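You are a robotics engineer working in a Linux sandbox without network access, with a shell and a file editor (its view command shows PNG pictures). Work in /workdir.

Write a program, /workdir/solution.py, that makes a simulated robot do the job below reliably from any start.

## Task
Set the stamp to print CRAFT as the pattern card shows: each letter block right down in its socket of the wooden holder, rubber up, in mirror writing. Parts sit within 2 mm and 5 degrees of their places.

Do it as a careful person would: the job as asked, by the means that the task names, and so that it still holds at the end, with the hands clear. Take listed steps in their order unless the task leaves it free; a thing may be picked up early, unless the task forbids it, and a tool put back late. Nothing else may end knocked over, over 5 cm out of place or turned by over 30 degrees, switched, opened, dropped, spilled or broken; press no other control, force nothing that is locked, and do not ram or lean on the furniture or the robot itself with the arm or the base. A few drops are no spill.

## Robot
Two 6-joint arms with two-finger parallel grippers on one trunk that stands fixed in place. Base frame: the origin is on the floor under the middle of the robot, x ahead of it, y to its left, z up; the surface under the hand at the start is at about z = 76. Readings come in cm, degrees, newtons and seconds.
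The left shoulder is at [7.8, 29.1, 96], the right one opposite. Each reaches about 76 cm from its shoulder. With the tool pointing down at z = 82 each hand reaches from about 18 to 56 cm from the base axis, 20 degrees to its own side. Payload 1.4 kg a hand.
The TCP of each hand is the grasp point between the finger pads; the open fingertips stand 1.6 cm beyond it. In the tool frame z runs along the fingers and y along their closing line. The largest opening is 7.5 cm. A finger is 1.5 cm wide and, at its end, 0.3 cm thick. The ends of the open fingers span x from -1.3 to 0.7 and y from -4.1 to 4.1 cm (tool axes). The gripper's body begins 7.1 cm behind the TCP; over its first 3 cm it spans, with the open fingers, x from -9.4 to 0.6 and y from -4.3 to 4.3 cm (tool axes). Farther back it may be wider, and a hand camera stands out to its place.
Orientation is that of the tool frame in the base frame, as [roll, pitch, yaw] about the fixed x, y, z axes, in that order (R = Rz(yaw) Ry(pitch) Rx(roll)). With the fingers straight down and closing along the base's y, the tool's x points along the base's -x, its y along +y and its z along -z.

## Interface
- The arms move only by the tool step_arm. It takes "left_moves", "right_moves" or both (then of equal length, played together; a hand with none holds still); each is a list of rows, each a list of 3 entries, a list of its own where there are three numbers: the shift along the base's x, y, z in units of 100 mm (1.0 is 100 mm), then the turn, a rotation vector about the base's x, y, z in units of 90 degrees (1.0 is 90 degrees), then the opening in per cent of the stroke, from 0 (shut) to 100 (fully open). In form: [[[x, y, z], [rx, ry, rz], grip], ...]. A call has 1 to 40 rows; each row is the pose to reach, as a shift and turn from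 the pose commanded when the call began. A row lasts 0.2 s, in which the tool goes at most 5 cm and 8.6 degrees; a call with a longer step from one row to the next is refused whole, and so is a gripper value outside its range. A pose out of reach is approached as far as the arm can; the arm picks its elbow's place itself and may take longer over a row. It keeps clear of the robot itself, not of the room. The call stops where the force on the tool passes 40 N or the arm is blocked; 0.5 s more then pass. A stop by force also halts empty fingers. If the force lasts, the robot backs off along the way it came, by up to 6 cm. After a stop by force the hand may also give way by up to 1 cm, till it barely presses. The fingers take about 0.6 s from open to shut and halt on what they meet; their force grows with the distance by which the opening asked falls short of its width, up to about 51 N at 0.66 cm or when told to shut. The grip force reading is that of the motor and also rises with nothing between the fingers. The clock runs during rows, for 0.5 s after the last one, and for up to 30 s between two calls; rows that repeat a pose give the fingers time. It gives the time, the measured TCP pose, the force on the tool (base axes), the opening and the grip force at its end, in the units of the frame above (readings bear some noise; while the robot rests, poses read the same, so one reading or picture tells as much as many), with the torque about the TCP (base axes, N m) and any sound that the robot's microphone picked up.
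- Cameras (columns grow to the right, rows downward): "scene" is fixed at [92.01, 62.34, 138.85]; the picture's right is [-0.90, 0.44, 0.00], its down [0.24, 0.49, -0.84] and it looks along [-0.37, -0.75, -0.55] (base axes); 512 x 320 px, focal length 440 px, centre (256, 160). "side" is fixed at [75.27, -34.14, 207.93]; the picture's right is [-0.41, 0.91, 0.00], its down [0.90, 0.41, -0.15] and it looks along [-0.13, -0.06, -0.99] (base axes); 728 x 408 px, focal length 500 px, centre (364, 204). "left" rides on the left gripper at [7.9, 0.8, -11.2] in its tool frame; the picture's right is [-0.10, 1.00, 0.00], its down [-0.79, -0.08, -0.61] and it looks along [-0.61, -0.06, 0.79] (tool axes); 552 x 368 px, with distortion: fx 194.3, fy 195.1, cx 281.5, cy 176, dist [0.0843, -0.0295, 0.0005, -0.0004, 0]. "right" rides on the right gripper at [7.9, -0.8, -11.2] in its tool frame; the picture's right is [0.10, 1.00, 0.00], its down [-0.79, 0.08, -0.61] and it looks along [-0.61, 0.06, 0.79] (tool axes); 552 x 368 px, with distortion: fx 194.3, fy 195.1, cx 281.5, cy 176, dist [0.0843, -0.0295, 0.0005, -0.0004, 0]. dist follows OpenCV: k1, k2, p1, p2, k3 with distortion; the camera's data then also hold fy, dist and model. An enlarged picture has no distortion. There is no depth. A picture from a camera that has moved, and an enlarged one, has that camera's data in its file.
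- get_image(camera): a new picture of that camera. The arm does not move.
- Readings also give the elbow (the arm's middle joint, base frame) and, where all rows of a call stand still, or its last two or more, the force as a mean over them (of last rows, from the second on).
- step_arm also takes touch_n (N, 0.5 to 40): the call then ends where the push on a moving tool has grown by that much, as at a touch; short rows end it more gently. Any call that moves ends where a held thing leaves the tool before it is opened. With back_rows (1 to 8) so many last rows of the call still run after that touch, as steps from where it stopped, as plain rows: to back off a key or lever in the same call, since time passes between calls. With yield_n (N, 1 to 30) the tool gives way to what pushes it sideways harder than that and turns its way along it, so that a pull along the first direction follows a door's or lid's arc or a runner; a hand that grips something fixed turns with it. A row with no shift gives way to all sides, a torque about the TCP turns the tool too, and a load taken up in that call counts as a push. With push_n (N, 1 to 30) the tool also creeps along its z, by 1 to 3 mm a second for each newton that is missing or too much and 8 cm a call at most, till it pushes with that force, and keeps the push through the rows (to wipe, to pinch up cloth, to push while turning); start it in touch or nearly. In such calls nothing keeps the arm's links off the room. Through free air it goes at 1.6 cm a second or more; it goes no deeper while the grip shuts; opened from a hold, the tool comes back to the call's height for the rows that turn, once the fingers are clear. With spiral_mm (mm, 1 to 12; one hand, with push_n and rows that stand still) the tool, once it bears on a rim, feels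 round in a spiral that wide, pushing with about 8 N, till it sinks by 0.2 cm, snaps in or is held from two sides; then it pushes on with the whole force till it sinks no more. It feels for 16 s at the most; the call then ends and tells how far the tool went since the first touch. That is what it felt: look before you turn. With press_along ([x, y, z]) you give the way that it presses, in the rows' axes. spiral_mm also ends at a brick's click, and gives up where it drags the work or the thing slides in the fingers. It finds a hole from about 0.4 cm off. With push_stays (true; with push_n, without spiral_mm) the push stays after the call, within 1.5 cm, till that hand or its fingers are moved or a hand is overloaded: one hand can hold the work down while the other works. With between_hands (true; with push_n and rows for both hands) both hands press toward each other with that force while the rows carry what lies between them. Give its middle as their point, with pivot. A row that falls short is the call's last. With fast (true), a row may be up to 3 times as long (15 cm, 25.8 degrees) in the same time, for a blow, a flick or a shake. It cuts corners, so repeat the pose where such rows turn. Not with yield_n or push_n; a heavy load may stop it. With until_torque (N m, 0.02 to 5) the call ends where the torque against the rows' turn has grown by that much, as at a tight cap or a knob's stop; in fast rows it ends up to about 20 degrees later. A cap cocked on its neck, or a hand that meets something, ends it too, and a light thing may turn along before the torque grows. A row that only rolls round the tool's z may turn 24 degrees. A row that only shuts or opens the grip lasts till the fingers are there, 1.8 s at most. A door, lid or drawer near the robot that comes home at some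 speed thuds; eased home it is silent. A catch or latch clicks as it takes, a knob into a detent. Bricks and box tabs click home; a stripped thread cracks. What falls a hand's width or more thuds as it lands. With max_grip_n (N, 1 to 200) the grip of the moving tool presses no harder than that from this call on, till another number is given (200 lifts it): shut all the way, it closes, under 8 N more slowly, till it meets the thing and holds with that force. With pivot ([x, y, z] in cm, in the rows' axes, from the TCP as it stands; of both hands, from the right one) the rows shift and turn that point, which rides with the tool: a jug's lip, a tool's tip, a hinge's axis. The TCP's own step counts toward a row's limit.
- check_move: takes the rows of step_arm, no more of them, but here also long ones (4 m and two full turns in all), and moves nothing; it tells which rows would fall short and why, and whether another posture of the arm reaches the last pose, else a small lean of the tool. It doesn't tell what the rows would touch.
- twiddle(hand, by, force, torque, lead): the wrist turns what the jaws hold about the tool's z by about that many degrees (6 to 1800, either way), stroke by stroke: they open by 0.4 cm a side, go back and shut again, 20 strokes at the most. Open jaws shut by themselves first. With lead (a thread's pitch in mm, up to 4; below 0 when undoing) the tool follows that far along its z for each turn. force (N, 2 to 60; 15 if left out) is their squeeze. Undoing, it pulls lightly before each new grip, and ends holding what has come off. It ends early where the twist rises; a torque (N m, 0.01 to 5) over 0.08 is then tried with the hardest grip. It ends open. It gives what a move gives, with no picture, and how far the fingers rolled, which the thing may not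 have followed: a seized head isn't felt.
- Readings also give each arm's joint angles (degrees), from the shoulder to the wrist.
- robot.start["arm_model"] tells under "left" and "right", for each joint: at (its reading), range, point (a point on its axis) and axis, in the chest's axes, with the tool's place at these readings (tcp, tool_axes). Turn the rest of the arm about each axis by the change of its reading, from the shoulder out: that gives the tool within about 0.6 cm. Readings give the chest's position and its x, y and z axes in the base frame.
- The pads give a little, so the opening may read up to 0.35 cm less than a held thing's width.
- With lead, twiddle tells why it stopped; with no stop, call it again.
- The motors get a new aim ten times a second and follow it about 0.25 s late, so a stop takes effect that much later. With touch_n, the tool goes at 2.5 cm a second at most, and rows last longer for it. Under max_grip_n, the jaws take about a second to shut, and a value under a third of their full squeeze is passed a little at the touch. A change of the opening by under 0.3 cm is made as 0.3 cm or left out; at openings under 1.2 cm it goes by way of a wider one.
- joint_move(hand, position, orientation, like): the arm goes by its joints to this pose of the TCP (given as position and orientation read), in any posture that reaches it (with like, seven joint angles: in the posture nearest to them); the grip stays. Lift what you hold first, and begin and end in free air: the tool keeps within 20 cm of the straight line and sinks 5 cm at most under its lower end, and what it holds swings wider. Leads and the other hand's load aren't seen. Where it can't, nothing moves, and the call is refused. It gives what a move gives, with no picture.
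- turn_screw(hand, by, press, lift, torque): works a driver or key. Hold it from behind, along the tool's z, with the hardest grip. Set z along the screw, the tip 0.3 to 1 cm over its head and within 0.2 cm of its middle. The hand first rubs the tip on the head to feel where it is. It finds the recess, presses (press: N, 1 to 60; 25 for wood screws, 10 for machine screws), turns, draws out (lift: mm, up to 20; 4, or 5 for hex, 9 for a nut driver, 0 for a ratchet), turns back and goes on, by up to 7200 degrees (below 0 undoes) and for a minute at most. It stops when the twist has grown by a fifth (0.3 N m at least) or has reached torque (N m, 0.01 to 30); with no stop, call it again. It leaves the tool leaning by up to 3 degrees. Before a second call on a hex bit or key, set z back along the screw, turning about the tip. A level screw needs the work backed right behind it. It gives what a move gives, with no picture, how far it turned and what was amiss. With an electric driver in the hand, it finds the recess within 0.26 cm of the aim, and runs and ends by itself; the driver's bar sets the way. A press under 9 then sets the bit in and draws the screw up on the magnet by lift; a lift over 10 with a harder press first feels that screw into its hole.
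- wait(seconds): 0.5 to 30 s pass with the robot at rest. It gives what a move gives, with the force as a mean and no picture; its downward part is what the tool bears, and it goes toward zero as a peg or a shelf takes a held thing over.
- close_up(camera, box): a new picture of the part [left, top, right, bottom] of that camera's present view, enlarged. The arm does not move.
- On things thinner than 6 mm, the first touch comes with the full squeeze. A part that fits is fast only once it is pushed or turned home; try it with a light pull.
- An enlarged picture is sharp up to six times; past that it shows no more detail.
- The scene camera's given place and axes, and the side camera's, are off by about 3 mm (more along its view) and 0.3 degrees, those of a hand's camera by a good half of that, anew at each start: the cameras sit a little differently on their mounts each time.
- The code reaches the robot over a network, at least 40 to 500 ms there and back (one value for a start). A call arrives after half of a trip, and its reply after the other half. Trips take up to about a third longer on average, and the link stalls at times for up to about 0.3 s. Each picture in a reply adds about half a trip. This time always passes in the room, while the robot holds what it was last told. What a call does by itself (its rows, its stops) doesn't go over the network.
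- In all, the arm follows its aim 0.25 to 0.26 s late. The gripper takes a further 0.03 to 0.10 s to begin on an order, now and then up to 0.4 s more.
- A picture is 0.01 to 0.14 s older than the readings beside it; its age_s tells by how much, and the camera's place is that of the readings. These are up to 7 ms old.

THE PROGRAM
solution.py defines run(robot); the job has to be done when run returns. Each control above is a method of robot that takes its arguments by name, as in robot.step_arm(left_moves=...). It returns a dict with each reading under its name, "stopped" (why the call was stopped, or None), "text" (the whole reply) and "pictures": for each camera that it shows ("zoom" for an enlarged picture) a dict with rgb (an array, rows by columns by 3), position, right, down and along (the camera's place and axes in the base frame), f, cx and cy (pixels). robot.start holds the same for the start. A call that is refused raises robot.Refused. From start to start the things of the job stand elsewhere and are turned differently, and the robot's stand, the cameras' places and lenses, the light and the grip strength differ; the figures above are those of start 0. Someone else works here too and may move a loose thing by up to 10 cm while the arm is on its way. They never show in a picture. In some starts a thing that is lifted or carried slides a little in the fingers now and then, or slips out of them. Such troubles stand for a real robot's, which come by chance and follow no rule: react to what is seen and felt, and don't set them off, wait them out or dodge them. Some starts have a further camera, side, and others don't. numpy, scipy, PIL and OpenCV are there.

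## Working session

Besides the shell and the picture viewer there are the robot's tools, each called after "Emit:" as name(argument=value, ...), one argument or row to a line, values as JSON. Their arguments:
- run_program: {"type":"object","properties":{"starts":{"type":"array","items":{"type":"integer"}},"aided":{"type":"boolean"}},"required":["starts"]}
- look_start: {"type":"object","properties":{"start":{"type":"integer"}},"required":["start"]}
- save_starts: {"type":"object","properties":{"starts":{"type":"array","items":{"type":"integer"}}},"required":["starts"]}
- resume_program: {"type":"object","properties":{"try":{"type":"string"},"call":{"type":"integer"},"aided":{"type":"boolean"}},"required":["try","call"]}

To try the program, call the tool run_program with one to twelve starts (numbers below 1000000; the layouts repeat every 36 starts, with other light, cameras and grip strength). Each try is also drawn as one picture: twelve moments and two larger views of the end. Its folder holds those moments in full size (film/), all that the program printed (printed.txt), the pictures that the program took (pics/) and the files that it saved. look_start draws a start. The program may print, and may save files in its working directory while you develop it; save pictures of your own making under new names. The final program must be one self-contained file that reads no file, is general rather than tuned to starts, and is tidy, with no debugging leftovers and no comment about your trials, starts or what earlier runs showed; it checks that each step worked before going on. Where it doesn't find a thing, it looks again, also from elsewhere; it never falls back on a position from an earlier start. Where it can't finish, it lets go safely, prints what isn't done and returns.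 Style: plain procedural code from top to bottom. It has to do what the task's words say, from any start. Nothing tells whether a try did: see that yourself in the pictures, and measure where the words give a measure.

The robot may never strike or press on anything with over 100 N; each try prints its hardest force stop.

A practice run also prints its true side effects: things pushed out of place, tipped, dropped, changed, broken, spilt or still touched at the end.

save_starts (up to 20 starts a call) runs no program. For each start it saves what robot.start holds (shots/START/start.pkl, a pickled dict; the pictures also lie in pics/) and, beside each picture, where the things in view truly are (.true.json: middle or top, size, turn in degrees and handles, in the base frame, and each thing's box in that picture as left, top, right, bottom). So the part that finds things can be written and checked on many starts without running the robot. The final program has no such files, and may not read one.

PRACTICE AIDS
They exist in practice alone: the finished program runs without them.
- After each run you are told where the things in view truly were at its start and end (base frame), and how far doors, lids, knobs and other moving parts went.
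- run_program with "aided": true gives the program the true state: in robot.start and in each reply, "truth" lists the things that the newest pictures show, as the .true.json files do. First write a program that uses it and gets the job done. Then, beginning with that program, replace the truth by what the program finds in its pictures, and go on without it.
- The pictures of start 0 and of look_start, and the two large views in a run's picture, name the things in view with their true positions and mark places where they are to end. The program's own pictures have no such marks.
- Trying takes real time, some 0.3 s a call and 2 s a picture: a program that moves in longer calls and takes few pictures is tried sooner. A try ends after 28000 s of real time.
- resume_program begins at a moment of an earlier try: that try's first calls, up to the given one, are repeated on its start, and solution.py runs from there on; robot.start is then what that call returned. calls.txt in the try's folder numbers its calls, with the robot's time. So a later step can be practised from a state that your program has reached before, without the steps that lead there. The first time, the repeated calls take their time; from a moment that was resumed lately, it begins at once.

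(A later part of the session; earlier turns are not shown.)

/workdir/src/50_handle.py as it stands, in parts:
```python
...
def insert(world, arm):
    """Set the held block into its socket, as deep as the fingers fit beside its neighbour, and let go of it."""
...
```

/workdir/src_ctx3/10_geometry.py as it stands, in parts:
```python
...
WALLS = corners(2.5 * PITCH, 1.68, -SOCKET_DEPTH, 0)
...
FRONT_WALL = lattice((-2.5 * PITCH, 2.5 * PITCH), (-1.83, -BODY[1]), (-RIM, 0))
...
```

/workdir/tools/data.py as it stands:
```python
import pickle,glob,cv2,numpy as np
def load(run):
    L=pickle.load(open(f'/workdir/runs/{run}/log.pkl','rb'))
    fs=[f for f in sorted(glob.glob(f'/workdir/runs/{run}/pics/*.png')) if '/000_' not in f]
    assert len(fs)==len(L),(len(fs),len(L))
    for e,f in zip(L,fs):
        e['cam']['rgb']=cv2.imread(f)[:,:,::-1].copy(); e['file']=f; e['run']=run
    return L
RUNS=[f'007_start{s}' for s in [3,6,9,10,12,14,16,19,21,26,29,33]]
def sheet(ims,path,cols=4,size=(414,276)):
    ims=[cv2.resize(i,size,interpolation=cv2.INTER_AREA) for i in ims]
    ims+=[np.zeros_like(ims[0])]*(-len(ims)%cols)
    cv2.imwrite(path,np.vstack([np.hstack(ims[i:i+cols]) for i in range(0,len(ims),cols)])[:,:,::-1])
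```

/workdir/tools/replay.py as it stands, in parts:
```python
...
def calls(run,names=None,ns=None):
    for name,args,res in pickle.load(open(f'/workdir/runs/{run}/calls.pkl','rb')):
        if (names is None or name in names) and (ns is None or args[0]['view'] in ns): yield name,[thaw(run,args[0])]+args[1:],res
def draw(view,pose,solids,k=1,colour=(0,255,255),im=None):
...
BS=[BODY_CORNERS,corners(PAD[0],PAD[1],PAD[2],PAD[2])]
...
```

Emit:
run_program(
  starts=[0,7,19,10],
  aided=true,
)

```text
start 0: the program ran to its end; ended at 3004 s after 2109 calls; force stops 0; side effects: stamp holder is still touched; picture: runs/014_start0/film.png
truly, at the start (base frame, cm): stamp holder middle [44.1, -3.9, 77.5], turned -89.0 degrees; red letter block middle [32.1, -1.8, 77.5], turned 83.0 degrees; yellow letter block middle [53.2, 0.6, 77.5], turned -49.0 degrees; blue letter block middle [48.7, 23.3, 78.3], turned 163.0 degrees; green letter block middle [34.6, 11.9, 77.5], turned -167.0 degrees; orange letter block middle [46.5, 18.6, 78.3], turned -96.0 degrees; white letter block middle [40.5, 16.0, 78.3], turned -82.0 degrees; letter board middle [43.5, 16.1, 76.4], turned -88.0 degrees; purple letter block middle [46.5, 13.7, 78.3], turned 2.0 degrees; stamp pattern card middle [43.1, -26.0, 81.5], turned -83.0 degrees; pen cap middle [56.6, 30.6, 76.6], turned -169.0 degrees; felt pen middle [55.6, 35.9, 76.6], turned -169.0 degrees
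truly, at the end (base frame, cm): stamp holder middle [35.0, -1.4, 79.1], turned -99.0 degrees; red letter block middle [34.2, -6.3, 82.2], turned -99.0 degrees; yellow letter block middle [34.6, -3.7, 81.7], turned -99.0 degrees; blue letter block middle [35.0, -1.0, 81.1], turned -99.0 degrees; green letter block middle [35.4, 1.6, 80.5], turned -99.0 degrees; orange letter block middle [31.1, 2.2, 77.5], turned -160.0 degrees; white letter block middle [40.5, 16.0, 78.3], turned -82.0 degrees; purple letter block middle [46.5, 13.7, 78.3], turned 2.0 degrees; letter board middle [43.5, 16.1, 76.4], turned -88.0 degrees; stamp pattern card middle [43.1, -26.0, 81.5], turned -83.0 degrees; folded paper strip middle [67.5, -2.7, 76.4], its own corners [[57.0, -5.8, 76.0], [72.1, -3.3, 76.2], [75.2, 0.2, 76.3], [56.7, -3.1, 76.1]], 94% lying open; felt pen middle [55.6, 35.9, 76.6], turned -169.0 degrees; pen cap middle [56.6, 30.6, 76.6], turned -169.0 degrees; paper strip middle [71.5, 11.5, 76.1], its own corners [[86.4, 10.8, 76.2], [56.9, 14.7, 76.2], [56.6, 12.0, 76.1], [86.0, 8.2, 76.1]], 100% lying open; folded paper strip middle [73.9, 4.5, 76.5], its own corners [[73.3, 12.8, 76.3], [71.9, -3.5, 76.2], [74.9, 0.2, 76.3], [76.6, 15.2, 76.1]], 94% lying open; paper strip middle [71.8, 12.4, 76.1], its own corners [[86.5, 14.0, 76.3], [56.9, 13.2, 76.1], [57.0, 10.6, 76.1], [86.6, 11.8, 76.2]], 100% lying open
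truly, parts that move: glue stick knob turns from 0 (shut) to 360 (open) degrees: -0 at the start, -0 to -0 on the way, -0 at the end; peg's sprung half turns from 0 (shut) to 14 (open) degrees: -0 at the start, -0 to -0 on the way, -0 at the end
Block C does not sit right.
Block R does not sit right.
Looking again: block F is not where it was.
Block A does not sit right.
Looking again: the holder can't be seen.
Looking again: the holder can't be seen.
Looking again: the holder can't be seen.
Looking again: the holder can't be seen.
Looking again: the holder can't be seen.
Looking again: the holder can't be seen.
Looking again: the holder can't be seen.
Looking again: the holder can't be seen.
Looking again: the holder can't be seen.
Looking again: the holder can't be seen.
Looking again: block C is not in the fingers.
Looking again: there is no way to take block C.
Looking again: there is no way to take block C.
Looking again: there is no way to take block C.
Looking again: there is no way to take block C.
Looking again: block C is not where it was.
Looking again: there is no way to take block C.
Looking again: there is no way to take block C.
Looking again: there is no way to take block C.
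Looking again: block C can't be made out.
Looking again: there is no way to take block R.
Looking again: block R is not between the fingers.
Looking again: something lies where block R was to be put down.
Looking again: the holder can't be found.
Looking again: the holder can't be found.
Looking again: the holder can't be found.
Looking again: the holder can't be found.
Looking again: the holder can't be found.
Looking again: the holder can't be found.
Looking again: the holder can't be found.
Stopped: something lies where block R was to be put down.
Not set: C, R, A, T.

start 7: the program ran to its end; ended at 4562 s after 2572 calls; force stops 1, the hardest at 40 N; side effects: none; picture: runs/014_start7/film.png
truly, at the start (base frame, cm): stamp holder middle [45.8, -5.6, 77.5], turned -87.0 degrees; red letter block middle [29.4, -2.5, 77.5], turned -142.0 degrees; yellow letter block middle [53.4, -2.6, 77.5], turned -122.0 degrees; blue letter block middle [42.4, 25.2, 78.3], turned -12.0 degrees; green letter block middle [38.4, 20.1, 78.3], turned 163.0 degrees; orange letter block middle [46.7, 18.1, 78.3], turned -97.0 degrees; white letter block middle [40.6, 15.7, 78.3], turned -83.0 degrees; purple letter block middle [46.5, 13.2, 78.3], turned 1.0 degrees; letter board middle [43.6, 15.7, 76.4], turned -89.0 degrees; stamp pattern card middle [40.6, -31.1, 81.5], turned -79.0 degrees; pen cap middle [57.4, 28.0, 76.6], turned -172.0 degrees; felt pen middle [56.6, 33.4, 76.6], turned -172.0 degrees; folded paper strip middle [66.6, -5.9, 76.4], its own corners [[55.9, -8.4, 76.0], [71.1, -6.6, 76.2], [74.4, -3.3, 76.3], [55.8, -5.7, 76.1]], 94% lying open
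truly, at the end (base frame, cm): stamp holder middle [45.0, -7.3, 77.5], turned -89.0 degrees; red letter block middle [45.1, -12.7, 79.5], turned -89.0 degrees; yellow letter block middle [45.0, -10.0, 79.5], turned -89.0 degrees; blue letter block middle [30.5, -4.6, 77.5], turned 2.0 degrees; green letter block middle [44.9, -4.5, 79.5], turned -89.0 degrees; orange letter block middle [45.4, -1.8, 80.0], turned -89.0 degrees; stamp pattern card middle [40.6, -31.1, 81.5], turned -79.0 degrees; white letter block middle [40.6, 15.7, 78.3], turned -83.0 degrees; letter board middle [43.6, 15.7, 76.4], turned -89.0 degrees; felt pen middle [56.6, 33.4, 76.6], turned -172.0 degrees; purple letter block middle [46.5, 13.2, 78.3], turned 1.0 degrees; pen cap middle [57.4, 28.0, 76.6], turned -172.0 degrees; paper circle middle [59.0, -47.6, 76.0], its own corners [[57.2, -45.6, 76.0], [57.1, -49.4, 76.0], [60.9, -49.5, 76.0], [61.0, -45.7, 76.0]], 100% lying open; glue cap middle [65.7, -39.7, 83.4], turned -91.0 degrees; glue stick middle [65.7, -39.7, 80.3], turned -91.0 degrees
truly, parts that move: peg's sprung half turns from 0 (shut) to 14 (open) degrees: -0 at the start, -0 to -0 on the way, -0 at the end; glue stick knob turns from 0 (shut) to 360 (open) degrees: -0 at the start, -0 to -0 on the way, -0 at the end
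Looking again: block C is not where it was.
Block C does not sit right.
Block R does not sit right.
Block A does not sit right.
Looking again: block A is not where it was.
Block A does not sit right.
Block A does not sit right.
Block A does not sit right.
Looking again: block A is not where it was.
Looking again: the holder can't be seen.
Looking again: block T has slid in the fingers.
Looking again: block T has slid in the fingers.
Looking again: the holder can't be seen.
Looking again: block T has slid in the fingers.
Looking again: the holder can't be seen.
Looking again: block T has slid in the fingers.
Looking again: block T has slid in the fingers.
Looking again: block T has slid in the fingers.
Looking again: the right arm was stopped: stopped in row 5 (right hand): the force on the tool passed its limit at 40 N (the readings are from after the stop); the commanded pose is now the measured one.
Block F does not sit right.
Looking again: block A is not where it was.
Looking again: block A has slid in the fingers.
Looking again: block A has slid in the fingers.
Looking again: block A has slid in the fingers.
Looking again: block A has slid in the fingers.
Looking again: block A has slid in the fingers.
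Looking again: block A has slid in the fingers.
Looking again: block A has slid in the fingers.
Looking again: block A has slid in the fingers.
Looking again: block A has slid in the fingers.
Looking again: there is no way to take block F.
Looking again: block F is not where it was.
Looking again: there is no way to take block F.
Looking again: block F is not where it was.
Looking again: block F is not where it was.
Looking again: block F is not where it was.
Looking again: block F is not where it was.
Looking again: block F is not between the fingers.
Looking again: block F is not where it was.
Looking again: block F is not where it was.
Block T does not sit right.
Looking again: block T is not where it was.
Looking again: block T is not where it was.
Looking again: block T is not where it was.
Looking again: block T is not where it was.
Looking again: block T is not where it was.
Looking again: block T is not where it was.
Looking again: block T can't be found.
Looking again: block T can't be found.
Looking again: block T can't be found.
Not set: A, F, T.

start 19: the program ran to its end; ended at 3014 s after 1839 calls; force stops 0; side effects: none; picture: runs/014_start19/film.png
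truly, at the start (base frame, cm): stamp holder middle [46.4, -18.9, 77.5], turned -89.0 degrees; red letter block middle [48.2, -8.5, 77.4], turned 6.0 degrees; yellow letter block middle [60.3, -10.1, 77.5], turned -111.0 degrees; blue letter block middle [52.2, 11.9, 77.5], turned 145.0 degrees; green letter block middle [38.2, 8.6, 78.3], turned -176.0 degrees; orange letter block middle [44.4, 6.8, 78.3], turned -91.0 degrees; stamp pattern card middle [47.9, -40.7, 81.5], turned -91.0 degrees; white letter block middle [38.7, 3.6, 78.3], turned -77.0 degrees; purple letter block middle [44.8, 1.9, 78.3], turned 7.0 degrees; felt pen middle [53.3, 23.0, 76.6], turned -168.0 degrees; letter board middle [41.7, 4.0, 76.4], turned -83.0 degrees; lamp head middle [67.6, 49.6, 106.1], turned to 27.6 degrees (shut -20.0, open 70.0); pen cap middle [54.4, 17.8, 76.6], turned -168.0 degrees; folded paper strip middle [65.8, -15.5, 76.4], its own corners [[55.3, -18.7, 76.0], [70.4, -15.9, 76.2], [73.4, -12.4, 76.3], [55.1, -16.0, 76.1]], 94% lying open; lamp switch middle [65.5, 45.8, 78.7], turned to 12.0 degrees (shut -12.0, open 12.0); work lamp middle [67.6, 49.4, 91.1], turned -77.0 degrees
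truly, at the end (base frame, cm): stamp holder middle [44.8, -17.5, 77.5], turned -77.0 degrees; red letter block middle [46.0, -22.8, 79.5], turned -77.0 degrees; yellow letter block middle [50.1, 3.9, 77.1], turned -22.0 degrees; blue letter block middle [44.8, -17.5, 79.5], turned -77.0 degrees; green letter block middle [44.2, -14.8, 79.5], turned -77.0 degrees; orange letter block middle [43.6, -12.1, 79.5], turned -77.0 degrees; stamp pattern card middle [47.9, -40.7, 81.5], turned -91.0 degrees; felt pen middle [53.3, 23.0, 76.6], turned -168.0 degrees; pen cap middle [54.4, 17.8, 76.6], turned -168.0 degrees; white letter block middle [38.7, 3.6, 78.3], turned -77.0 degrees; lamp head middle [67.6, 49.6, 106.1], turned to 27.6 degrees (shut -20.0, open 70.0); letter board middle [41.7, 4.0, 76.4], turned -83.0 degrees
truly, parts that move: lamp head turns from -20 (shut) to 70 (open) degrees: 27.6 at the start, 27.6 to 27.6 on the way, 27.6 at the end; lamp switch turns from -12 (shut) to 12 (open) degrees: 12 at the start, 12 to 12 on the way, 12 at the end; peg's sprung half turns from 0 (shut) to 14 (open) degrees: -0 at the start, -0 to -0 on the way, -0 at the end
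Block C does not sit right.
Looking again: the holder can't be seen.
Looking again: the holder can't be seen.
Looking again: the holder can't be seen.
Looking again: the holder can't be seen.
Looking again: the holder can't be seen.
Looking again: the holder can't be seen.
Looking again: the holder can't be seen.
Looking again: the holder can't be seen.
Looking again: the holder can't be seen.
Looking again: the holder can't be seen.
Looking again: block C can't be found.
Looking again: there is no way to take block C.
Block R does not sit right.
Block F does not sit right.
Looking again: block R is not where it was.
Looking again: the holder can't be seen.
Looking again: block F is not where it was.
Looking again: block F can't be found.
Looking again: block F can't be found.
Looking again: block F can't be found.
Looking again: block F can't be found.
Looking again: block F can't be found.
Looking again: block F can't be found.
Looking again: block F can't be found.
Looking again: block F can't be found.
Looking again: block F can't be found.
Block R does not sit right.
Not set: R, F.

start 10: the program ran to its end; ended at 3895 s after 2350 calls; force stops 0; side effects: none; picture: runs/014_start10/film.png
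truly, at the start (base frame, cm): stamp holder middle [43.8, -14.2, 77.5], turned -70.0 degrees; red letter block middle [33.4, -14.2, 77.5], turned -112.0 degrees; yellow letter block middle [50.3, 0.6, 77.9], turned -98.0 degrees; blue letter block middle [29.8, 11.2, 77.5], turned 108.0 degrees; green letter block middle [39.3, 22.8, 77.5], turned -126.0 degrees; orange letter block middle [44.7, 10.2, 78.3], turned -93.0 degrees; white letter block middle [38.8, 7.2, 78.3], turned -79.0 degrees; letter board middle [41.8, 7.5, 76.4], turned -85.0 degrees; purple letter block middle [44.9, 5.3, 78.3], turned 5.0 degrees; pen cap middle [54.1, 22.8, 76.6], turned -166.0 degrees; felt pen middle [52.7, 28.0, 76.6], turned -166.0 degrees; stamp pattern card middle [49.1, -37.7, 81.5], turned -118.0 degrees; peg's sprung half middle [63.4, 26.5, 77.1], turned to -0.0 degrees (shut 0.0, open 14.0); clothes peg middle [63.1, 27.1, 76.4], turned -65.0 degrees; paper strip middle [68.9, 13.6, 76.1], its own corners [[82.3, 19.7, 76.1], [54.7, 10.0, 76.1], [55.6, 7.5, 76.0], [83.2, 17.2, 76.1]], 100% lying open; paper strip middle [69.1, 11.8, 76.1], its own corners [[83.2, 16.2, 76.1], [54.3, 9.7, 76.1], [55.1, 7.1, 76.3], [84.0, 13.6, 76.0]], 100% lying open
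truly, at the end (base frame, cm): stamp holder middle [41.2, -15.9, 77.5], turned -60.0 degrees; red letter block middle [43.9, -20.6, 79.5], turned -60.0 degrees; yellow letter block middle [32.0, -16.9, 77.5], turned -162.0 degrees; blue letter block middle [32.4, -28.8, 77.4], turned -54.0 degrees; green letter block middle [39.8, -13.5, 79.5], turned -60.0 degrees; orange letter block middle [48.2, -8.2, 77.5], turned -162.0 degrees; stamp pattern card middle [49.1, -37.7, 81.5], turned -118.0 degrees; felt pen middle [52.7, 28.0, 76.6], turned -166.0 degrees; white letter block middle [38.8, 7.2, 78.3], turned -79.0 degrees; pen cap middle [54.1, 22.8, 76.6], turned -166.0 degrees; letter board middle [41.8, 7.5, 76.4], turned -85.0 degrees; purple letter block middle [44.9, 5.3, 78.3], turned 5.0 degrees
truly, parts that move: peg's sprung half turns from 0 (shut) to 14 (open) degrees: -0 at the start, -0 to -0 on the way, -0 at the end; lamp head turns from -20 (shut) to 70 (open) degrees: 27.6 at the start, 27.6 to 27.6 on the way, 27.6 at the end; glue stick knob turns from 0 (shut) to 360 (open) degrees: -0 at the start, -0 to -0 on the way, -0 at the end
Looking again: block A is not where it was.
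Block C does not sit right.
Looking again: the holder can't be seen.
Looking again: the holder can't be seen.
Looking again: the holder can't be seen.
Looking again: the holder can't be seen.
Looking again: the holder can't be seen.
Looking again: the holder can't be seen.
Looking again: the holder can't be seen.
Looking again: the holder can't be seen.
Looking again: the holder can't be seen.
Looking again: the holder can't be seen.
Block R does not sit right.
Block C does not sit right.
Looking again: block C is not where it was.
Looking again: block C can't be found.
Looking again: block C can't be found.
Looking again: block C can't be found.
Looking again: something lies where block C was to be put down.
Block C does not sit right.
Looking again: block C is not where it was.
Looking again: there is no way to take block R.
Looking again: block R is not where it was.
Looking again: block R is not where it was.
Looking again: there is no way to take block R.
Looking again: block R is not where it was.
Looking again: the holder can't be seen.
Looking again: the holder can't be seen.
Looking again: the holder can't be seen.
Looking again: the holder can't be seen.
Looking again: block T is not where it was.
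Looking again: the holder can't be seen.
Looking again: the holder can't be seen.
Looking again: the holder can't be seen.
Looking again: the holder can't be seen.
Looking again: the holder can't be seen.
Looking again: the holder can't be seen.
Looking again: the holder can't be seen.
Looking again: the holder can't be seen.
Looking again: the holder can't be seen.
Not set: C, R, T.
```

```bash
cd /workdir; for s in 0 7 19 10; do echo == $s; grep -E "seated" runs/014_start$s/log.txt | cut -c1-130 | head -14; done
```

```text
== 0
[61]   seated C [ 0.03 -0.1   0.06 -4.06  0.5   0.1 ] share 0.94 merit 16.08 sure 16.11 match 0.91 score 11.43
[77]   seated C [ 0.01 -0.14  0.09 -4.93  0.55  0.74] share 0.96 merit 16.19 sure 16.41 match 0.90 score 11.52
[77]   seated R [ 0.   -0.19  0.28 -4.88  1.94  0.61] share 0.80 merit 11.86 sure 11.68 match 0.84 score 7.76
[95]   seated C [  0.16  -0.27   1.31   9.11 -26.42  -9.53] share 0.29 merit 4.29 sure 5.34 match 0.35 score 2.70
[95]   seated R [  0.46   0.03  -0.06  -1.99 -11.81  -8.08] share 0.38 merit 7.13 sure 6.88 match 0.80 score 4.37
[95]   seated A [ 0.23  0.16 -0.08  2.08 -5.65  0.58] share 0.85 merit 13.13 sure 10.10 match 0.84 score 8.91
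[149]   seated A [  0.82  -0.01  -0.45  -9.32 -15.27  -9.69] share 0.46 merit 8.79 sure 8.26 match 0.85 score 5.71
[149]   seated F [ 0.02  0.06  0.11  1.02 -5.62 -0.77] share 0.73 merit 13.60 sure 11.05 match 0.86 score 9.67
== 7
[68]   seated C [ 0.01 -0.12  0.06 -4.82  0.42  0.4 ] share 0.93 merit 15.27 sure 14.93 match 0.91 score 10.66
[88]   seated C [ 0.01 -0.12  0.05 -4.72  0.79  0.56] share 0.93 merit 15.12 sure 15.09 match 0.91 score 10.52
[88]   seated R [ 0.    0.02 -0.01 -2.82  0.61  0.46] share 0.79 merit 12.18 sure 11.19 match 0.87 score 8.06
[114]   seated C [  0.49   0.2    0.25   5.08 -13.35  -1.44] share 0.30 merit 2.26 sure 4.23 match 0.41 score 0.53
[114]   seated R [  0.16  -0.54   0.62 -11.53 -14.35  -7.1 ] share 0.38 merit 6.86 sure 7.42 match 0.61 score 4.52
[114]   seated A [ 0.39  0.3  -0.38 -0.33 -6.95 -0.49] share 0.74 merit 13.04 sure 9.76 match 0.89 score 9.05
[180]   seated A [-0.32  0.16 -0.27 -2.26  8.69  1.03] share 0.77 merit 11.31 sure 10.19 match 0.90 score 7.19
[204]   seated A [-0.33  0.31 -0.35  0.15  9.65  0.53] share 0.65 merit 10.92 sure 10.14 match 0.90 score 7.18
[232]   seated A [-0.36  0.3  -0.38  0.08  8.92  0.16] share 0.72 merit 11.18 sure 10.29 match 0.91 score 7.19
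[265]   seated F [ 0.15  0.2  -0.07 -0.96 -5.21 -0.47] share 0.73 merit 14.59 sure 11.16 match 0.87 score 10.66
[574]   seated F [-0.14  0.14  0.08  2.78  6.02 -1.32] share 0.82 merit 12.50 sure 9.01 match 0.86 score 8.30
[574]   seated C [ 0.02 -0.13  0.06 -4.65  0.67 -0.23] share 0.93 merit 15.43 sure 15.21 match 0.91 score 10.81
[591]   seated F [-0.33  0.28 -0.37  0.5   5.27 -0.31] share 0.71 merit 12.69 sure 9.41 match 0.90 score 8.76
[591]   seated C [ 0.01 -0.16  0.09 -5.05  1.2   0.1 ] share 0.91 merit 15.49 sure 15.69 match 0.91 score 10.96
== 19
[58]   seated C [ 0.11  0.05 -0.15 -2.58 -1.65 -0.63] share 0.82 merit 15.42 sure 15.24 match 0.92 score 11.13
[81]   seated C [ 0.3   0.05 -0.21 -2.56 -8.74 -0.72] share 0.57 merit 12.56 sure 14.68 match 0.91 score 9.03
[81]   seated R [-0.02 -0.11  0.1  -3.66 -0.06 -0.19] share 0.97 merit 12.30 sure 11.73 match 0.87 score 7.67
[108]   seated R [-0.07 -0.17  0.27 -2.48 -1.76 -0.88] share 0.95 merit 12.71 sure 11.08 match 0.88 score 8.10
[108]   seated A [-0.19 -0.03  0.07 -0.73  1.66 -0.54] share 0.87 merit 11.70 sure 10.32 match 0.92 score 7.24
[151]   seated R [-0.08 -0.2   0.25 -3.07 -1.32 -0.83] share 0.95 merit 12.74 sure 9.76 match 0.87 score 8.15
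[151]   seated A [-0.11 -0.09  0.07 -1.9   1.04  0.21] share 0.86 merit 11.32 sure 9.00 match 0.90 score 6.94
[151]   seated F [-0.07 -0.06  0.07 -1.38 -1.19 -0.35] share 0.58 merit 9.54 sure 8.98 match 0.89 score 6.01
[571]   seated R [ 0.35 -0.54 -0.26  8.79  2.02  1.04] share 0.47 merit 7.07 sure 12.74 match 0.27 score 5.13
[571]   seated A [-0.02 -0.07  0.06 -3.34  1.49  0.36] share 0.86 merit 12.17 sure 10.06 match 0.90 score 7.78
[571]   seated F [-0.31  0.18 -0.39 -3.51  5.4   1.01] share 0.58 merit 9.92 sure 9.22 match 0.90 score 6.38
[571]   seated C [ 0.05 -0.05 -0.01 -3.35 -1.01 -0.53] share 0.84 merit 14.52 sure 13.21 match 0.91 score 10.17
[928]   seated A [ 0.04 -0.21  0.21 -2.74  0.12  0.3 ] share 0.95 merit 12.23 sure 9.84 match 0.92 score 7.56
[928]   seated C [ 0.18  0.16 -0.25 -0.15 -1.54 -0.25] share 0.76 merit 14.65 sure 12.19 match 0.91 score 10.56
== 10
[55]   seated C [ 0.18  0.15 -0.32 -2.21 -1.91 -0.01] share 0.73 merit 14.11 sure 12.81 match 0.91 score 10.08
[82]   seated C [ 0.19  0.15 -0.29 -1.76 -1.81 -0.56] share 0.59 merit 10.50 sure 13.22 match 0.90 score 6.94
[82]   seated R [ 0.02 -0.05  0.07 -3.32 -1.51 -0.3 ] share 0.83 merit 11.98 sure 11.08 match 0.87 score 7.74
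[121]   seated C [ 0.37  0.31 -0.49 -2.18 -7.44 -1.31] share 0.53 merit 10.93 sure 11.80 match 0.88 score 7.58
[121]   seated R [ 0.09 -0.08  0.06 -3.72 -4.11 -1.25] share 0.85 merit 11.68 sure 10.09 match 0.86 score 7.41
[121]   seated A [-0.05 -0.2   0.18 -3.79 -1.19 -0.36] share 0.94 merit 12.05 sure 9.94 match 0.92 score 7.38
[145]   seated R [ 0.11 -0.05 -0.01 -4.21 -4.99 -1.55] share 0.77 merit 11.48 sure 9.18 match 0.86 score 7.44
[145]   seated A [-0.02 -0.22  0.19 -3.78 -0.49 -0.4 ] share 0.94 merit 11.98 sure 8.87 match 0.90 score 7.35
[145]   seated F [-0.24  0.03 -0.15 -4.17  5.37  0.73] share 0.68 merit 11.07 sure 8.93 match 0.90 score 7.23
[559]   seated R [ 0.2  -0.04 -0.08 -3.3  -8.23 -1.82] share 0.73 merit 10.66 sure 9.50 match 0.87 score 6.72
[559]   seated A [-0.08 -0.21  0.19 -3.65 -0.23 -0.51] share 0.95 merit 12.16 sure 10.03 match 0.93 score 7.46
[559]   seated F [-0.04 -0.13  0.09 -3.08 -0.53 -0.07] share 0.94 merit 12.11 sure 10.43 match 0.89 score 7.51
[559]   seated C [ 0.67  0.53 -0.79 -0.43 -9.67 -0.98] share 0.53 merit 9.88 sure 10.42 match 0.85 score 6.58
[730]   seated A [-0.07 -0.21  0.17 -3.64 -0.51 -0.42] share 0.93 merit 11.97 sure 8.70 match 0.92 score 7.34
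```

```bash
cd /workdir && cat tools/replay.py tools/show.py tools/t_edges.py tools/t_held.py; du -sh runs; df -h /workdir | tail -1
```

```text
import sys,glob,pickle,time; sys.path.insert(0,'/workdir/tools')
from data import sheet
for f in sorted(glob.glob('/workdir/src/*.py')): exec(open(f).read())
np.set_printoptions(precision=2,suppress=True,linewidth=170)
def files(run): return sorted(glob.glob(f'/workdir/runs/{run}/pics/*_zoom.png'))
def thaw(run,v):
    rgb=cv2.imread(files(run)[v['view']])[:,:,::-1]
    w=make_view({'rgb':rgb,'f':v['f'],'cx':v['centre'][0]+.5,'cy':v['centre'][1]+.5},v['camera'],v['table']); w['hidden']=cv2.imdecode(v['hidden'],0); w['n']=v['view']; return w
def calls(run,names=None,ns=None):
    for name,args,res in pickle.load(open(f'/workdir/runs/{run}/calls.pkl','rb')):
        if (names is None or name in names) and (ns is None or args[0]['view'] in ns): yield name,[thaw(run,args[0])]+args[1:],res
def draw(view,pose,solids,k=1,colour=(0,255,255),im=None):
    if im is None:
        im=cv2.resize((np.clip(view['rgb'],0,1)*255).astype(np.uint8),None,fx=k,fy=k,interpolation=cv2.INTER_CUBIC)
        im[cv2.Canny(cv2.resize(view['hidden'],None,fx=k,fy=k)*255,1,2)>0]=(0,255,0); cv2.putText(im,str(view.get('n')),(5,30*k),0,k,(255,255,255),2*k)
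    if pose is not None:
        for s in solids:
            p=(project(view,carry(pose,s))+.5)*k-.5
            cv2.polylines(im,[cv2.convexHull(np.int32(p*16))],True,colour,1,cv2.LINE_AA,4)
    return im
BS=[BODY_CORNERS,corners(PAD[0],PAD[1],PAD[2],PAD[2])]
def overlay(name,args,res,k=1):
    v=args[0]
    if name=='fit_holder': return draw(v,res,[WALLS,PLATE],k)
    if name=='find_card': return draw(v,res,[np.vstack([corners(10,4.8,0,0),corners(10,0,0,11.1)])],k)
    if isinstance(res,dict): res=res['pose']
    return draw(v,res if isinstance(res,np.ndarray) and res.shape==(4,4) else None,BS,k)
if __name__=='__main__':
    run=sys.argv[1]; ns=eval(sys.argv[2]) if len(sys.argv)>2 else None; cols=int(sys.argv[3]) if len(sys.argv)>3 else 4
    k=2 if cols<4 else 1
    ims=[overlay(*c,k) for c in calls(run,None,ns)]
    sheet(ims[:cols*6],'/workdir/out/a.png',cols,(1800//cols,1800//cols*372//552)); print(len(ims))
import sys; sys.path.insert(0,'/workdir/tools')
from replay import *
# show.py cols gain run:n,n,n run:n ...   raw pictures by view number
cols=int(sys.argv[1]); gain=float(sys.argv[2]); ims=[]
for a in sys.argv[3:]:
    run,ns=a.split(':')
    for n in eval('['+ns+']'):
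        im=cv2.imread(files(run)[n])[:,:,::-1]; im=np.uint8(255*(im/255.)**(1/gain)).copy(); cv2.putText(im,str(n),(5,25),0,.8,(255,255,255),2); ims.append(im)
w=min(1800//cols,740); sheet(ims,'/workdir/out/a.png',cols,(w,w*372//552))
import sys; sys.path.insert(0,'/workdir/tools')
from replay import *
def edges(view,letter,pose,k=4,half=2.6):
    im=cv2.resize((np.clip(view['rgb'],0,1)**.7*255).astype(np.uint8),None,fx=k,fy=k,interpolation=cv2.INTER_CUBIC)
    for points,radius,inside,covers in block_parts(view,letter,pose):
        places,pixels,normals=outline(view,carry(pose,points),radius)
        gap,found,seen=edge_offsets(view,inside,pixels,normals,3)
        seen&=sample(view["hidden"]|cover(view,[carry(pose,c) for c in covers],2),pixels)<.5
        for p,n,g,f,s in zip(pixels,normals,gap,found,seen):
            if s:
                cv2.circle(im,tuple(np.int32((p+.5)*k)),2,(0,255,255) if f else (255,0,255),-1)
                if f: cv2.line(im,tuple(np.int32((p+.5)*k)),tuple(np.int32((p+.5+4*g*n)*k)),(0,255,0),1)
    c=np.int32(project(view,pose[None,:3,3])[0]*k); h=int(half*k*view['f']/norm(pose[:3,3]-view['camera'][:3,3]))
    return cv2.copyMakeBorder(im,h,h,h,h,0)[c[1]:c[1]+2*h,c[0]:c[0]+2*h].copy()
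if __name__=='__main__':
    ims=[]
    for a in sys.argv[1:]:
        run,ns=a.split(':')
        for n,args,res in calls(run,['fit_held','find_block'],eval('['+ns+']')):
            if n=='fit_held': ims.append(edges({**args[0],'camera':args[3]},args[1],res))
            else: ims.append(edges(args[0],args[1],res['pose']))
    sheet(ims,'out/a.png',3,(600,600))
import sys; sys.path.insert(0,'/workdir/tools')
from replay import *
for run in sys.argv[1:]:
    last=None
    for name,args,res in pickle.load(open(f'/workdir/runs/{run}/calls.pkl','rb')):
        if name=='fit_held' and res is not None:
            tip=carry(inv(res),np.array([[0.05,0,1.6]]))[0]
            if last is None or norm(tip-last)>.12: print(run,args[0]['view'],args[1],'tip in block',tip,'tool z',inv(res)[:3,2])
            last=tip
1.7G	runs
/dev/vda        252G  3.3G   78G   5% /
```

```bash
cd /workdir && cat > tools/t_seat.py <<'EOF'
import sys; sys.path.insert(0,'/workdir/tools')
from replay import *
ims=[]
for a in sys.argv[1:]:
    run,ns=a.split(':')
    for n in eval('['+ns+']'):
        im=None
        for name,args,res in calls(run,['fit_seated'],[n]):
            v=args[0]; g={**v,'rgb':np.clip(v['rgb'],0,1)**.6}
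            im=draw(g,args[2],[WALLS,FRONT_WALL],2,(255,0,255),im)
            im=draw(g,res['pose'],BS,2,(0,255,255),im)
        ims.append(im)
sheet(ims,'out/a.png',2,(900,606))
EOF
python3 tools/t_seat.py 014_start0:95 014_start7:114,180 014_start10:121
```

```text
(no output)
```

View /workdir/out/a.png

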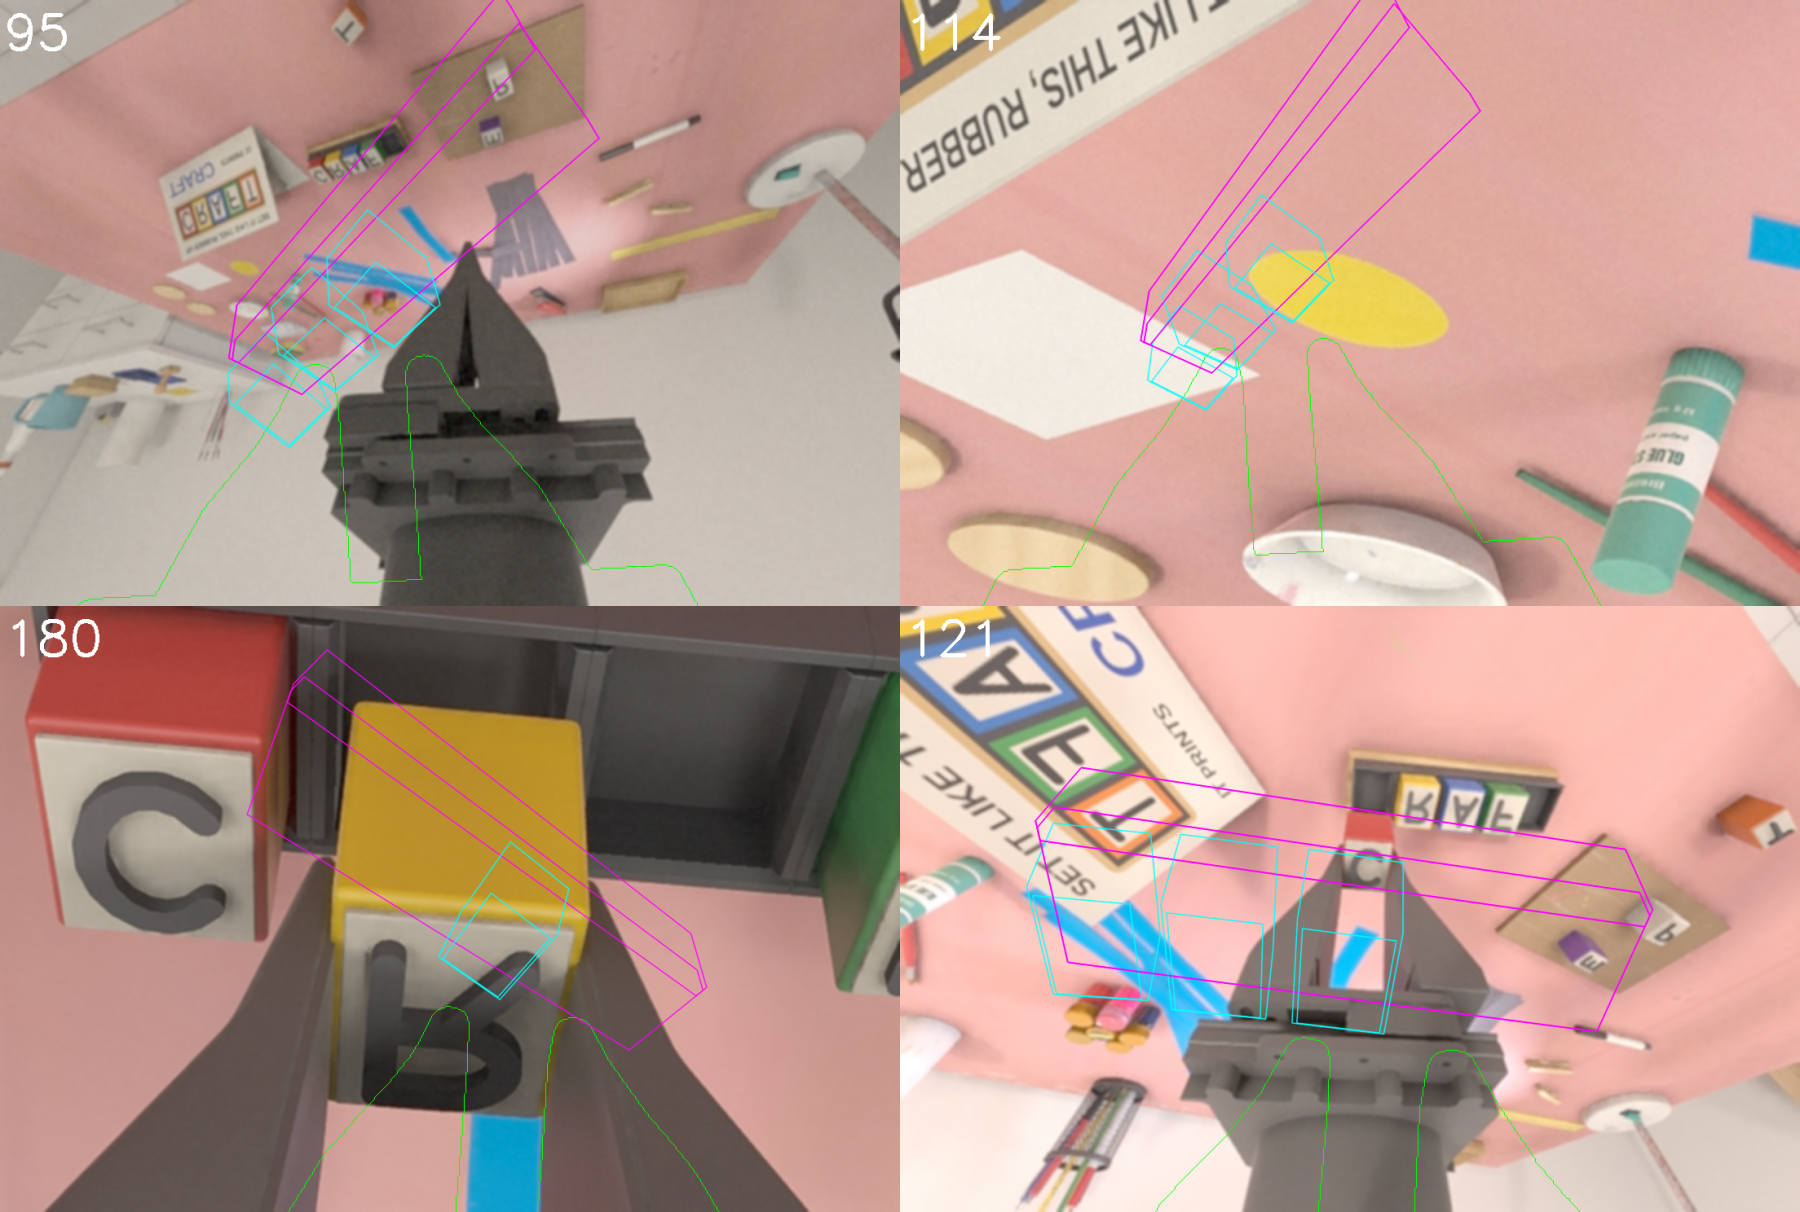

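```bash
cd /workdir && ls runs/014_start0/pics | wc -l; ls runs/014_start0/pics | sed -n '1,3p;200,203p'; sed -i "s|def files(run): return sorted(glob.glob(f'/workdir/runs/{run}/pics/\*_zoom.png'))|import functools\n@functools.lru_cache\ndef files(run): return sorted(glob.glob(f'/workdir/runs/{run}/pics/*_zoom.png'),key=lambda p:int(p.split('/')[-1].split('_')[0]))|" tools/replay.py; python3 tools/t_seat.py 014_start0:95 014_start7:114,180 014_start10:121
```

```text
2618
000_left.json
000_left.png
000_right.json
1107_zoom.png
1108_zoom.json
1108_zoom.png
1109_zoom.json
```

View /workdir/out/a.png

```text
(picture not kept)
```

```bash
cd /workdir; for s in 0 7 19 10; do echo == $s; grep -n -m1 -B12 "holder can't be seen" runs/014_start$s/log.txt | cut -c1-150; done
```

```text
== 0
271-[149]   grasp T left askew/tilt/short 0.0 0.0 0.0 k 1 phi 350 cost 1.4 [-16.  40.   1. -50.   1.   8.]
272-[150]   saw E [45.86 13.87 78.74] None
273-[151]   saw P [39.67 16.24 78.13] [39.82 16.74 79.18] up [0.07 0.04 1.  ] share 0.75 merit 18.31 sure 4.74 match 0.84 score 14.40
274-[152]   saw T [45.95 18.74 78.88] [46.22 19.13 77.79] up [-0.01 -0.04  1.  ] share 0.64 merit 12.49 sure 9.91 match 0.91 score 8.75
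275-[152]   grasp T left askew/tilt/short 0.0 0.0 0.0 k 1 phi 350 cost 0.4 [-15.  40.   1. -52.   2.  10.]
276-[153]   saw T [46.09 19.14 77.99] [46.04 19.1  78.14] up [ 0.01 -0.02  1.  ] share 0.79 merit 12.01 sure 7.81 match 0.88 score 7.89
277-[153]   at grasp [-0.04 -0.11  0.08 -0.09  0.21 -0.26] seen shift [-0.07 -0.03  0.15]
278-[153]   opening 2.11 [-0.03 -0.08  0.07 -0.09  0.21 -0.26]
279-[154]   held T [-0.07 -0.08  0.06  0.53  1.34  0.01] free [ 0.   -0.01 -0.01  0.38 -0.02  0.18] share 0.70 share 0.69 merit 11.83 sure 8.14 match 
280-[154]   rest [31.  -3.5 77.4] up [0. 0. 1.] tip 0 cost 3.4 [-54.  40.   3. -54.  -3. -16.]
281-[156]    holder share 0.53 score 0.91 [0.52 0.52 0.53 0.52 0.52]
282-[156]   holder None
283:[156] Looking again: the holder can't be seen.
== 7
493-[272]    holder share 0.60 score 0.96 [0.6  0.46 0.45 0.6  0.54]
494-[272]   holder [44.39 -6.97 79.03 -0.54 -1.01  1.5 ]
495-[273]   held T [ 0.01  0.   -0.01 -0.08 -0.02  0.04] free [-0.   -0.    0.    0.11  0.02  0.06] share 0.68 share 0.68 merit 11.16 sure 7.93 match 
496-[273]   fit [ 0.85 -0.29  6.59  0.77  0.99 -0.07] opening 2.12
497-[274]    holder share 0.58 score 0.78 [0.52 0.57 0.57 0.58 0.52]
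498-[274]   holder [44.47 -6.86 79.19 -0.47 -0.7   1.76]
499-[275]   held T [ 0.    0.    0.01 -0.2   0.19  0.1 ] free [-0.01 -0.01  0.03  0.41  0.13  0.05] share 0.69 share 0.68 merit 11.58 sure 8.03 match 
500-[275]   fit [ 0.3   0.09  3.55  0.6  -0.14 -0.47] opening 2.12
501-[276]    holder share 0.29 score 0.70 [0.16 0.2  0.23 0.17 0.29]
502-[276]   holder None
503-[278]    holder share 0.33 score 0.70 [0.33 0.26 0.15 0.15 0.26]
504-[278]   holder None
505:[278] Looking again: the holder can't be seen.
== 19
326-[161]   held T [ 0.01  0.   -0.   -0.14  0.21  0.02] free [-0.   -0.    0.    0.11  0.02  0.  ] share 0.81 share 0.87 merit 11.86 sure 6.13 match 
327-[161]   fit [ 0.29 -0.2   3.34  0.06 -0.1  -0.22] opening 2.08
328-[162]    holder share 0.58 score 1.39 [0.55 0.55 0.58 0.4  0.55]
329-[162]   holder [ 45.7  -19.61  79.23   0.91   1.97   1.51]
330-[163]   held T [ 0.    0.01  0.01 -0.24  0.31  0.06] free [ 0.02 -0.01 -0.04  0.21 -0.2   0.04] share 0.67 share 0.72 merit 11.51 sure 6.16 match 
331-[163]   fit [ 0.28 -0.15  1.56  0.46 -0.78 -0.58] opening 2.08
332-[163]   landing [ 0.38 -0.31 -0.05 -0.21 -1.04 -0.59] height 0.46
333-[163]   settled [ 0.05  0.09 -0.13 -0.14  0.17  0.2 ] step [-0.96  0.76  0.33] expect [-0.12  0.08 -0.05  0.43 -0.06  0.3 ]
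334-[164]    holder share 0.51 score 1.40 [0.48 0.51 0.25 0.51 0.49]
335-[164]   holder None
336-[166]    holder share 0.46 score 1.33 [0.45 0.44 0.46 0.27 0.46]
337-[166]   holder None
338:[166] Looking again: the holder can't be seen.
== 10
288-[157]   settled [-0.03 -0.01 -0.01  0.12  0.13  0.05] step [-1.77  0.45  0.13] expect [-0.01 -0.05 -0.05 -1.06  0.67  0.06]
289-[158]    holder share 0.55 score 1.43 [0.36 0.36 0.36 0.17 0.55]
290-[158]   holder None
291-[160]    holder share 0.56 score 1.43 [0.56 0.32 0.35 0.35 0.56]
292-[160]   holder [ 42.06 -14.68  79.35   0.91   0.04  22.3 ]
293-[161]   held T [ 0.01 -0.01 -0.01  0.07  0.11 -0.12] free [-0.01  0.01  0.02 -0.38  0.1  -0.2 ] share 0.89 share 0.83 merit 12.55 sure 5.82 match 
294-[161]   fit [-0.11  0.3   1.85  0.96  0.64 -0.06] opening 2.11
295-[161]   landing [-0.05 -0.01 -0.05 -0.24  0.44 -0.09] height 0.75
296-[162]    holder share 0.48 score 1.20 [0.12 0.12 0.12 0.04 0.48]
297-[162]   holder None
298-[164]    holder share 0.47 score 1.25 [0.45 0.45 0.47 0.28 0.45]
299-[164]   holder None
300:[164] Looking again: the holder can't be seen.
```

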